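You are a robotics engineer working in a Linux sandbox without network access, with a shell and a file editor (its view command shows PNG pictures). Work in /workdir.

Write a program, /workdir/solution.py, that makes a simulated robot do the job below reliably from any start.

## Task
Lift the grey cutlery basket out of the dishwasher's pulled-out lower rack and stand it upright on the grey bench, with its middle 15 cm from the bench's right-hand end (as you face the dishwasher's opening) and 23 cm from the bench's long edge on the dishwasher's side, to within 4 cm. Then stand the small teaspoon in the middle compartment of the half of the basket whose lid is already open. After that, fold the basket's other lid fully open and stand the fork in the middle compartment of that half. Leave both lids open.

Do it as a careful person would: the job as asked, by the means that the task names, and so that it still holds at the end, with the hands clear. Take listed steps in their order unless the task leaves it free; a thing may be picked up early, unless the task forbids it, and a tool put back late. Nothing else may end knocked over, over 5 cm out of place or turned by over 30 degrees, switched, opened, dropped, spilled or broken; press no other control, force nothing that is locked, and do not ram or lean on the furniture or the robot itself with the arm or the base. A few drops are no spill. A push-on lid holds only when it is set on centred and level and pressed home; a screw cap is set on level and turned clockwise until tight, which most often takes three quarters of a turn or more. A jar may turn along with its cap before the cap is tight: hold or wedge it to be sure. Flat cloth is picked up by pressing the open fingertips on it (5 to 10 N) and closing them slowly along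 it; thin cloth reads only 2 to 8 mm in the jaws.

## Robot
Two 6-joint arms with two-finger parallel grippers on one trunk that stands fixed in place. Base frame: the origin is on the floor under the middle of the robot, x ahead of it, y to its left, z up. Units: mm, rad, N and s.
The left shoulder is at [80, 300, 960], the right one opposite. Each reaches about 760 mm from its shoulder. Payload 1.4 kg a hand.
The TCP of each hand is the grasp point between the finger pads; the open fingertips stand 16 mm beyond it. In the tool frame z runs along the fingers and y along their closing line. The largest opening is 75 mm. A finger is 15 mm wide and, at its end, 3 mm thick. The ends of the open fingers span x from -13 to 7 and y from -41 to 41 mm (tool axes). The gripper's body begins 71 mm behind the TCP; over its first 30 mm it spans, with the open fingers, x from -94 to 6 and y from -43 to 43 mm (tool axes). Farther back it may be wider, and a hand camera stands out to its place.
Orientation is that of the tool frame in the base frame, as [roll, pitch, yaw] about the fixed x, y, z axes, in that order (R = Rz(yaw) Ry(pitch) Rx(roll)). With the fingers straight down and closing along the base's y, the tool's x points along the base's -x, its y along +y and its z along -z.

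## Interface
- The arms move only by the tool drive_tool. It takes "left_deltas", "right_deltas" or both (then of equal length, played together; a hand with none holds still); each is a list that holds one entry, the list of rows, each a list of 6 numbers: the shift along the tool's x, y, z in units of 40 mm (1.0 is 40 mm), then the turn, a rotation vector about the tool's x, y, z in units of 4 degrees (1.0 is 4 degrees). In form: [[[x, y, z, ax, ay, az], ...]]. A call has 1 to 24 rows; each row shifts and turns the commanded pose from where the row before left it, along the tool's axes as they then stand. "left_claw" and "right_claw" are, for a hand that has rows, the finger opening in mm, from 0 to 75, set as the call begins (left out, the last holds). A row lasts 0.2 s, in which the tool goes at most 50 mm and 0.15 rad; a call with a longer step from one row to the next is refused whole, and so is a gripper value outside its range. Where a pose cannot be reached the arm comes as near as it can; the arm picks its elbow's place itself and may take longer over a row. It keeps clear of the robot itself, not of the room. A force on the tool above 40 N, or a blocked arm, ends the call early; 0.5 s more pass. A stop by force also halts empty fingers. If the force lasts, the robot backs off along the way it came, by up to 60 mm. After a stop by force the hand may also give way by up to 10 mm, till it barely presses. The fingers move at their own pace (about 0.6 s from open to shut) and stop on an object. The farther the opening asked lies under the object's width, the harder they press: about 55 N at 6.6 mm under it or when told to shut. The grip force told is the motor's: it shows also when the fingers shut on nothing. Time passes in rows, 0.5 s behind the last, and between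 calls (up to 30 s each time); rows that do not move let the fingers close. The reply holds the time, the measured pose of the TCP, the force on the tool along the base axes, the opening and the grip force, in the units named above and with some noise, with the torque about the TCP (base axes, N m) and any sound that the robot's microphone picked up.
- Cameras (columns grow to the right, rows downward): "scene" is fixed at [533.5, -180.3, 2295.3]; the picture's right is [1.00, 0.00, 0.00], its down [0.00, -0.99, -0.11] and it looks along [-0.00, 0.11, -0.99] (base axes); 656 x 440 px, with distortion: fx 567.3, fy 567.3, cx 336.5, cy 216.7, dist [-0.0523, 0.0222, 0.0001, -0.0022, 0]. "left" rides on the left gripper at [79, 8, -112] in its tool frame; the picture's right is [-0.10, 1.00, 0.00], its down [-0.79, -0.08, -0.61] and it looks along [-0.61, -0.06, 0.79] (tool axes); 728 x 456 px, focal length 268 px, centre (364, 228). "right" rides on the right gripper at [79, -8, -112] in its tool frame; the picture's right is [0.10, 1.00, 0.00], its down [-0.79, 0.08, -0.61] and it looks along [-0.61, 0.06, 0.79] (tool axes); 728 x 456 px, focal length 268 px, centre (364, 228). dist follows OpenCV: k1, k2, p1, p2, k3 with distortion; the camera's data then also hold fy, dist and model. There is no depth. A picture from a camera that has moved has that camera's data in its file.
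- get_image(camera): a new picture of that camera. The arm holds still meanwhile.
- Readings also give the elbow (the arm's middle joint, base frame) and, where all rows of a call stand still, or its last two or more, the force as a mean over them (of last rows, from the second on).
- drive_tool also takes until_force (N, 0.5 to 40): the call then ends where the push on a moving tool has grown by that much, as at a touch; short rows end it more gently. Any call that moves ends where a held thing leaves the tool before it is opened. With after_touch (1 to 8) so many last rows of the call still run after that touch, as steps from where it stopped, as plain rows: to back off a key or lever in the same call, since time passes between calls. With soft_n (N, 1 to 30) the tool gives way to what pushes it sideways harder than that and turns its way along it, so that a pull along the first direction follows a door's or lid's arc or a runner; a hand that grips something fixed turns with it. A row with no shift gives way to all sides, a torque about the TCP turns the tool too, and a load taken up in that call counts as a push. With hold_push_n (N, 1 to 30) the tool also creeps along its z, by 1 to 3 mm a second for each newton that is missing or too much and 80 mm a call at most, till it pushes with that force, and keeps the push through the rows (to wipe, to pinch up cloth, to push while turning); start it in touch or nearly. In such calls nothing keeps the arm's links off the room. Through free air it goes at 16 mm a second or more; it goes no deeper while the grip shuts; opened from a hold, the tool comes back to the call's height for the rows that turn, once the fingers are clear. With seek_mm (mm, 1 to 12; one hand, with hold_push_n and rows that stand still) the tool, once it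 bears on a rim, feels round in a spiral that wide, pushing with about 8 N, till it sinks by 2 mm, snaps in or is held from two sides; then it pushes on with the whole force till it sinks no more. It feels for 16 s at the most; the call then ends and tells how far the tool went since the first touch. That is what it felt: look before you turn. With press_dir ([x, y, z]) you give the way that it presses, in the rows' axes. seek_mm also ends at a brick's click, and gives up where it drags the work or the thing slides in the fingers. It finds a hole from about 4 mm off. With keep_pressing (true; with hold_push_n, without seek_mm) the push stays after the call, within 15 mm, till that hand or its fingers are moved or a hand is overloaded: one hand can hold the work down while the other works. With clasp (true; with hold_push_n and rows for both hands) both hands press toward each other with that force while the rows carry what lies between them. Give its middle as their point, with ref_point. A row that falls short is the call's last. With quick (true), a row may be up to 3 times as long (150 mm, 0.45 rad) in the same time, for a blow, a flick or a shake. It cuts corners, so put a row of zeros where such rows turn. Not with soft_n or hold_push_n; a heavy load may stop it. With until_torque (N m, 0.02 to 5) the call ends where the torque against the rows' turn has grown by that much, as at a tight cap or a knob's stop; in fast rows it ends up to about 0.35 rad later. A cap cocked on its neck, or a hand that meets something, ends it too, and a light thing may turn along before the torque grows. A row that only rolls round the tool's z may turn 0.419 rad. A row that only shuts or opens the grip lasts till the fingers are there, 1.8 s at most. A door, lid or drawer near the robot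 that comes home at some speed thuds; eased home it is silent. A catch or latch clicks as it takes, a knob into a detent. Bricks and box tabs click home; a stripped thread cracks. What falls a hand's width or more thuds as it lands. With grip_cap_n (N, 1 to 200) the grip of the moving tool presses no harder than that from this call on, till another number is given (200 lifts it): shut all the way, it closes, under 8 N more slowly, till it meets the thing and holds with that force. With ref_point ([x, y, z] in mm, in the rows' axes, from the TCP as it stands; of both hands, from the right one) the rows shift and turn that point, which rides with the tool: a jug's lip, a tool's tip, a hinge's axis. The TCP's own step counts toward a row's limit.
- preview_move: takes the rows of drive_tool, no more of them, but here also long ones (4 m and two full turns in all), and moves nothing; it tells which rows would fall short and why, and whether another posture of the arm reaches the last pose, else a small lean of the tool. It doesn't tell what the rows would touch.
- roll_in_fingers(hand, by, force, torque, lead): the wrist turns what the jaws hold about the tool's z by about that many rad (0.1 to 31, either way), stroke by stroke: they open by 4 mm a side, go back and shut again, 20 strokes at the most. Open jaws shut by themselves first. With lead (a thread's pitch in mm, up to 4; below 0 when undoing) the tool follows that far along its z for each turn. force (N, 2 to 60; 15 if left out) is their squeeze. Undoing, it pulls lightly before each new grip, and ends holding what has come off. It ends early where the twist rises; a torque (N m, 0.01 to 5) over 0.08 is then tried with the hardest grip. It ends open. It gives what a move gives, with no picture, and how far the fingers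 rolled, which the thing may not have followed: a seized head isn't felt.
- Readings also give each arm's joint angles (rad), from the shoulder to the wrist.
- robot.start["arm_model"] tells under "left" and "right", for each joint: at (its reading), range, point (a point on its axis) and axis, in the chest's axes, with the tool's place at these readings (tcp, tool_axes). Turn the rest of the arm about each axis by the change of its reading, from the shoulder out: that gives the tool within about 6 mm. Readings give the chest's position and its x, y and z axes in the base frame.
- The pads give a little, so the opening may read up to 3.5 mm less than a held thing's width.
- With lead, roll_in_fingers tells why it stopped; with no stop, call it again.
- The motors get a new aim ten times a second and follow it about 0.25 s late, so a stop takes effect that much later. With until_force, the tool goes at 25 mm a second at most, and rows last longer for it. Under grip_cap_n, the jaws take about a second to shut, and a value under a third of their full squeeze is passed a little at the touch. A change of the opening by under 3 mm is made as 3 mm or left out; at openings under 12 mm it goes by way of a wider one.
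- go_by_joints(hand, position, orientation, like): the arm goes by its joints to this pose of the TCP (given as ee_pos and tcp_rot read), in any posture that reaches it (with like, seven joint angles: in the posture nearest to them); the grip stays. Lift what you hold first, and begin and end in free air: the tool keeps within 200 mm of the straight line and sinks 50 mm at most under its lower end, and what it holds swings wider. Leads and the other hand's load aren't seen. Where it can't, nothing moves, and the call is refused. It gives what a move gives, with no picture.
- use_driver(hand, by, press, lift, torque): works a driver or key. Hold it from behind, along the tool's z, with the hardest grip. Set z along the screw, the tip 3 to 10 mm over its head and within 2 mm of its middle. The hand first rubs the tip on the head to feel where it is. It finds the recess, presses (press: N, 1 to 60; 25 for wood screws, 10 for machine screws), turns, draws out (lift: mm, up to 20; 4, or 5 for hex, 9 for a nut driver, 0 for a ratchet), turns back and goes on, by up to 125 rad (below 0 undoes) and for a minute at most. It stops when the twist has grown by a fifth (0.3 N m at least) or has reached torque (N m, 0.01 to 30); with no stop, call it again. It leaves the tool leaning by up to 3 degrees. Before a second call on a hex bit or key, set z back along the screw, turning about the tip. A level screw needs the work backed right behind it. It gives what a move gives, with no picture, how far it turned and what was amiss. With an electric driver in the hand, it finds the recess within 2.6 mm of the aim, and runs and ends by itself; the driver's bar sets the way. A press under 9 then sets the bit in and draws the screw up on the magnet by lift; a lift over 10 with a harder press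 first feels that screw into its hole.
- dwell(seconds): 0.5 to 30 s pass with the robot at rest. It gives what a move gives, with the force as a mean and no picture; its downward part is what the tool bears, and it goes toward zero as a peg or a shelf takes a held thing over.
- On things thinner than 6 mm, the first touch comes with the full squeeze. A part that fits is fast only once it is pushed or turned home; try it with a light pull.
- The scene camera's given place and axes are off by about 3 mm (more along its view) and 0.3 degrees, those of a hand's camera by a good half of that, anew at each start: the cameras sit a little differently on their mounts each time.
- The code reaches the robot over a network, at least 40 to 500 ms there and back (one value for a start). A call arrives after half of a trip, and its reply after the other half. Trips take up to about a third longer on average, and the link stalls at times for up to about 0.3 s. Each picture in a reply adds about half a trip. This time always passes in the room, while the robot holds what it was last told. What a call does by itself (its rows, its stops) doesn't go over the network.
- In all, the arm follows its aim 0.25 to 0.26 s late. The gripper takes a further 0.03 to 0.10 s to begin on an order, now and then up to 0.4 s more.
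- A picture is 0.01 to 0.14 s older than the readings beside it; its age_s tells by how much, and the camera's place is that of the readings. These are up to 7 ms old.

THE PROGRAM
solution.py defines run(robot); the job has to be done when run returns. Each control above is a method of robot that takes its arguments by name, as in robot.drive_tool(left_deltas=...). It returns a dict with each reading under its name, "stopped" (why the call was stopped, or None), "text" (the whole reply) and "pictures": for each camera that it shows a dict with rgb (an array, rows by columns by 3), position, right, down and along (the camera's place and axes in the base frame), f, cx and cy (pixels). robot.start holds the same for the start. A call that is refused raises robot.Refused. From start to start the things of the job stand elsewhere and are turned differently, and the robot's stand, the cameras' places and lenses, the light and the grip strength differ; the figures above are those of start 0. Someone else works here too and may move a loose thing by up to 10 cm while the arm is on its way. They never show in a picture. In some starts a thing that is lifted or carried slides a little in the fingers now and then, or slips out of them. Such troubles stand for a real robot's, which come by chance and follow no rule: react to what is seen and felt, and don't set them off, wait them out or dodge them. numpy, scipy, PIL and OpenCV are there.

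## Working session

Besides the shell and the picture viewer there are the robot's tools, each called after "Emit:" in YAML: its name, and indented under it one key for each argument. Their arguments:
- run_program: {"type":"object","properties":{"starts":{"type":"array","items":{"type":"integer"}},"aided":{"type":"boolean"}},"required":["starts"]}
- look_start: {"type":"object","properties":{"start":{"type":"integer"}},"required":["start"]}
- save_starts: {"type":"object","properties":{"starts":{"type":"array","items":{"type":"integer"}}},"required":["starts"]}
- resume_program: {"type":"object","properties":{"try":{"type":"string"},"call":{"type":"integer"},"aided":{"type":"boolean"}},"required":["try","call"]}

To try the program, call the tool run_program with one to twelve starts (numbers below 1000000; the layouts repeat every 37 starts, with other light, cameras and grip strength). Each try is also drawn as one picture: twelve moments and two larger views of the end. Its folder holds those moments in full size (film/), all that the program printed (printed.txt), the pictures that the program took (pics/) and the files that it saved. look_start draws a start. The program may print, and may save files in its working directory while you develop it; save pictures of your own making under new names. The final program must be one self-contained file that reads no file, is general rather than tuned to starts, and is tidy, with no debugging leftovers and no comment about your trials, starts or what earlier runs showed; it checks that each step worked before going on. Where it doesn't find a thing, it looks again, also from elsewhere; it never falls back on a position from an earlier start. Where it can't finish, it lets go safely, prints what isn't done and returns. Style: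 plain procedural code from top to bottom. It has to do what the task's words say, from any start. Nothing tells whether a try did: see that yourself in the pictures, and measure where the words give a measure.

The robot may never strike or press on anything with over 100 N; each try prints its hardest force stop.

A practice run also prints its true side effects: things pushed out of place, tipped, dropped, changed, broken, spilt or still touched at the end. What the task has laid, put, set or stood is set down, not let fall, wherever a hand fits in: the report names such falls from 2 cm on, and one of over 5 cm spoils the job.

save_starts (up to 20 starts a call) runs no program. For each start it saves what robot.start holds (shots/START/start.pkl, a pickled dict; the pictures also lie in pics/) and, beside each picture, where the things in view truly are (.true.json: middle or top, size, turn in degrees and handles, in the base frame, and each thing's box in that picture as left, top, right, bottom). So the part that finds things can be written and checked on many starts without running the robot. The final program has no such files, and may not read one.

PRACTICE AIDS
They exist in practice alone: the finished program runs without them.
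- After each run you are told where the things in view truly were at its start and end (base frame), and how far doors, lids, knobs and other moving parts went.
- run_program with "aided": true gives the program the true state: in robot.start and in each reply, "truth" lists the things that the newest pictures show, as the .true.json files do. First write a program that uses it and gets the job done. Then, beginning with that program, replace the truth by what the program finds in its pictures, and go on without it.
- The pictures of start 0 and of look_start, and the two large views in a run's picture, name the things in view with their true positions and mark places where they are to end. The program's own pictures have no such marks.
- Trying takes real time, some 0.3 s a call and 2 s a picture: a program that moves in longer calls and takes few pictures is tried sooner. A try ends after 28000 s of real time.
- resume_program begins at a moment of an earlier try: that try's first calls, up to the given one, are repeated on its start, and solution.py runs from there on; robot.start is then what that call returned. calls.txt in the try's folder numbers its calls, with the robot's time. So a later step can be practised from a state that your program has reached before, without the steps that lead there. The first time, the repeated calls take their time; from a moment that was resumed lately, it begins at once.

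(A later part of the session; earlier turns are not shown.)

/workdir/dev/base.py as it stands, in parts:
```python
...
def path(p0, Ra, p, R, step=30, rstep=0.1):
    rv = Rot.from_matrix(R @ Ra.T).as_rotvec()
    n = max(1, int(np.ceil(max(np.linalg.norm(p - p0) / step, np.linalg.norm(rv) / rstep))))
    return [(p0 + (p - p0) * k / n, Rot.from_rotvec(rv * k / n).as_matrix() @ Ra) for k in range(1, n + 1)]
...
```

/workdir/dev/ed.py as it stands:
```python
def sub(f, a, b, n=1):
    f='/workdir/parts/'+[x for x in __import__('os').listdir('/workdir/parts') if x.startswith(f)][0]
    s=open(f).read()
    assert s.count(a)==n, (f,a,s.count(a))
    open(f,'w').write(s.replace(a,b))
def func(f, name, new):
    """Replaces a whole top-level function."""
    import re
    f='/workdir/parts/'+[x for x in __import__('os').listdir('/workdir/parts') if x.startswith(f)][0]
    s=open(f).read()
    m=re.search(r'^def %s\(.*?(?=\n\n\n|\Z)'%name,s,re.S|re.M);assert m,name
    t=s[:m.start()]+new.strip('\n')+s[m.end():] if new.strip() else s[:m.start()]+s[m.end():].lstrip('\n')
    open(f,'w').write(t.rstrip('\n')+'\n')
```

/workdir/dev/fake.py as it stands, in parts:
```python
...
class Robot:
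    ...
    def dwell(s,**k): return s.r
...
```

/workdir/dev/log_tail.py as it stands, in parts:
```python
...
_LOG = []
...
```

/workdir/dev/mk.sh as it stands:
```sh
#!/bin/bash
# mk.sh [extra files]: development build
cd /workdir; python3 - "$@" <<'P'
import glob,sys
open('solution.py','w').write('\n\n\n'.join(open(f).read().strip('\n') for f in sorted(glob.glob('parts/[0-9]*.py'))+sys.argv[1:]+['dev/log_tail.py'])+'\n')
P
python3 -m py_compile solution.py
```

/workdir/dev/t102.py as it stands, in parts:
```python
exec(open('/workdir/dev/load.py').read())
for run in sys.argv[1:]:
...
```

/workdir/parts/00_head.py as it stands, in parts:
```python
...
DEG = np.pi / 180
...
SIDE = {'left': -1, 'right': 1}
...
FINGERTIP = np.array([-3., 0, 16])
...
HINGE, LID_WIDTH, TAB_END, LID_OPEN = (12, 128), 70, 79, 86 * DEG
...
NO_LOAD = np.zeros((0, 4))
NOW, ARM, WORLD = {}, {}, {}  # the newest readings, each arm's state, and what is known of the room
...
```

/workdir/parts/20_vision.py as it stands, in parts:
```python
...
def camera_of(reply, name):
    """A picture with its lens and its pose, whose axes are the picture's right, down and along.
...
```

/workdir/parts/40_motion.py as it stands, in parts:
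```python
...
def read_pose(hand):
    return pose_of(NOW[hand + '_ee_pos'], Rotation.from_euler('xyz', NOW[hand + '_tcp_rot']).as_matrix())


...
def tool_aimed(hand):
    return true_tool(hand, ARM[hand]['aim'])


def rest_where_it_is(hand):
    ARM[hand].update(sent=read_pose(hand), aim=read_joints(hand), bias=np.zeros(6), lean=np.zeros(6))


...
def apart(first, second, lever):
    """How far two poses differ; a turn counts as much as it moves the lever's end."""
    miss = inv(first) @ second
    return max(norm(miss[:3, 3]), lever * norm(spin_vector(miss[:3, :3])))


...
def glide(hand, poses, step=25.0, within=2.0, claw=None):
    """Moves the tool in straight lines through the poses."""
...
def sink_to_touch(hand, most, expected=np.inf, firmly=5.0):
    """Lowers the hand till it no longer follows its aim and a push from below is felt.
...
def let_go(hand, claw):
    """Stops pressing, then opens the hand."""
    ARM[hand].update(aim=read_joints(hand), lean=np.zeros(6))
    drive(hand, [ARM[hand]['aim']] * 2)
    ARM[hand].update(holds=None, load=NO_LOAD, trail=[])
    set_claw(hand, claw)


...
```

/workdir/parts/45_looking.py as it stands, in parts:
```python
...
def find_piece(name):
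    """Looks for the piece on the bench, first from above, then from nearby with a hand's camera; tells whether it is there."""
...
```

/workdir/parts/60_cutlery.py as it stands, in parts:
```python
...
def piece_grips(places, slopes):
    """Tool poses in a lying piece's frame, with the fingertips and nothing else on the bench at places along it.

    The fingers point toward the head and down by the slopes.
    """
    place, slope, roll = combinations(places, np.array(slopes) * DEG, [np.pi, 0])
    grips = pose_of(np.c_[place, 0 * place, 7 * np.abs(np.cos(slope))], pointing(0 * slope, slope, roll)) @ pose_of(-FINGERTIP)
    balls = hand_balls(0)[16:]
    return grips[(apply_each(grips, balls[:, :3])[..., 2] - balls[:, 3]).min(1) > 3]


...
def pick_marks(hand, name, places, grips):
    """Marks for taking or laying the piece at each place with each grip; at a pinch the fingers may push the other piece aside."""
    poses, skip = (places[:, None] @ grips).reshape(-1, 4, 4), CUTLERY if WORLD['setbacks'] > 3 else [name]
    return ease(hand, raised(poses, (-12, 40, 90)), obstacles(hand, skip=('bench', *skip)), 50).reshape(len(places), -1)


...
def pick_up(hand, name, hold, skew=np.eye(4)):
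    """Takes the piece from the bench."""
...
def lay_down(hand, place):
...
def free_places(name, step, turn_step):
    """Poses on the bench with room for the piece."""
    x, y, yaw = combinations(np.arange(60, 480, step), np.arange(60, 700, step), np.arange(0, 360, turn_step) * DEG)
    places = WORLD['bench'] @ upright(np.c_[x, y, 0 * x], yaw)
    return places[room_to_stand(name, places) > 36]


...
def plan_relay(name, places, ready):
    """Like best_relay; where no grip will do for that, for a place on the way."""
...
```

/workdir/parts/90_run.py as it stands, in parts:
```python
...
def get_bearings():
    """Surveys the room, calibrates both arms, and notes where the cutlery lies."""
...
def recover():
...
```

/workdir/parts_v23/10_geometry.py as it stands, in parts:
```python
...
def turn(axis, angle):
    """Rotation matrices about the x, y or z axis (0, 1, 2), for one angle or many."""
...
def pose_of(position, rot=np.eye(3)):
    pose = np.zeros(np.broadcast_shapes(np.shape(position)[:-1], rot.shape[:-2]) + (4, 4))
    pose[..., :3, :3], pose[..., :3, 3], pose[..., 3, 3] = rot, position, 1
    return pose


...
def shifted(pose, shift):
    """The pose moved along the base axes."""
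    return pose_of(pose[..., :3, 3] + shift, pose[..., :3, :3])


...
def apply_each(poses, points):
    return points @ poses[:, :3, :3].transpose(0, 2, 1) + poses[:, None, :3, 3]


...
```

```bash
cd /workdir && python3 - <<'E'
import sys;sys.path.insert(0,'/workdir/dev')
from ed import *
sub('60',"return grips[(apply_each(grips, balls[:, :3])[..., 2] - balls[:, 3]).min(1) > 3]",
 "return grips[(apply_each(grips, balls[:, :3])[..., 2] - balls[:, 3] - 0.08 * norm(balls[:, :3] - FINGERTIP, axis=1)).min(1) > 0]")
E
export OMP_NUM_THREADS=1 OPENBLAS_NUM_THREADS=1; python3 - <<'E'
exec(open('/workdir/dev/load.py').read())
for s in (44,48,50,52,54,56,124,128,132): print(s,[('u' if g[2,0]<0 else 'n') for g in piece_grips([-48],[s])])
E
cat > dev/x_grip2.py <<'E'
def true_piece(r, name):
    t = {x['name']: x for x in r.get('truth', [])}.get(name)
    return None if t is None else (t['tilt'], t['foot_top_z'][1] - t['foot_top_z'][0])

def run(robot):
    NOW.update(robot.start)
    WORLD.update(robot=robot, aside=0, lying={}, standing={}, lids={1: 0, -1: LID_OPEN}, setbacks=0)
    for hand in SIDE:
        mount = inv(read_pose(hand)) @ camera_of(robot.start, hand)['pose']
        ARM[hand] = {'offset': np.zeros(6), 'sightings': [], 'mount': mount, 'claw': 75, 'holds': None, 'load': NO_LOAD, 'trail': []}
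        rest_where_it_is(hand)
    get_bearings()
    name, hand = 'teaspoon', 'left'
    random = np.random.default_rng(int(abs(WORLD['basket'][0, 3]) * 1000))
    kinds = [(-48, 56), (-37, 56), (-28, 56), (-37, 66)]
    grips = np.array([piece_grips([p], [s])[0] for p, s in kinds])
    trials = [k for _ in range(3) for k in random.permutation(4)]
    places = free_places(name, 30, 15)
    marks = pick_marks(hand, name, places, grips).min(1)
    best = np.argsort(-marks)[:60]
    home = places[best[np.argmin([apart(p, WORLD['lying'][name], 100) - 3 * m for p, m in zip(places[best], np.minimum(marks[best], 50))])]]
    for rounds in range(16):
        if not trials: break
        grip = grips[trials[0]]; record = []
        try:
            if name not in WORLD['lying'] and not find_piece(name): break
            if pick_marks(hand, name, WORLD['lying'][name][None], grip[None]).max() < 10:
                mark, h, g, skew, spot = plan_relay(name, home[None], np.array([40]))
                pick_up(h, name, g, skew); lay_down(h, spot); continue
            first = len(_LOG)
            try:
                pick_up(hand, name, grip); record.append(NOW[hand + '_opening'])
                record.append(true_piece(_LOG[-1]['reply'], name))
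                up = tool_aimed(hand)
                for _ in range(2):
                    glide(hand, [shifted(up, [0, 0, -35]), up], step=40, within=None)
                NOW.update(robot.dwell(seconds=25)); record.append(NOW[hand + '_opening'])
                roll = random.choice([-14, 14]) * DEG
                pose = home @ pose_of([0, 0, 3], turn(0, roll)) @ ARM[hand]['grip']
                glide(hand, shifted(pose, [0, 0, 20]), step=15)
                sink_to_touch(hand, 60, pose[2, 3]); record.append(NOW[hand + '_opening'])
                let_go(hand, 40); WORLD['lying'][name] = home
                glide(hand, shifted(tool_aimed(hand), [0, 0, 70]), step=15, within=None)
            except Setback as trouble:
                record.append(str(trouble)[:75] + ' ' + '/'.join(_LOG[-1]['where'][-5:-2])); recover(); WORLD['lying'].pop(name, None)
            shots = [e for e in _LOG[first:] if e['call'] == 'get_image']
            shut = [e['reply'][hand + '_opening'] for e in _LOG[first:] if 'take_hold' in e['where']]
            if shut: print('RESULT', *kinds[trials.pop(0)], 'rest', true_piece(shots[0]['reply'], name), shut, record)
        except Setback as trouble:
            print('trouble', str(trouble)[:75]); recover(); WORLD['lying'].pop(name, None)
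E
dev/mk.sh dev/x_grip2.py
```

```text
44 []
48 ['u']
50 ['u']
52 ['u']
54 ['u']
56 ['n', 'u']
124 ['u', 'n']
128 ['u']
132 ['u']
```

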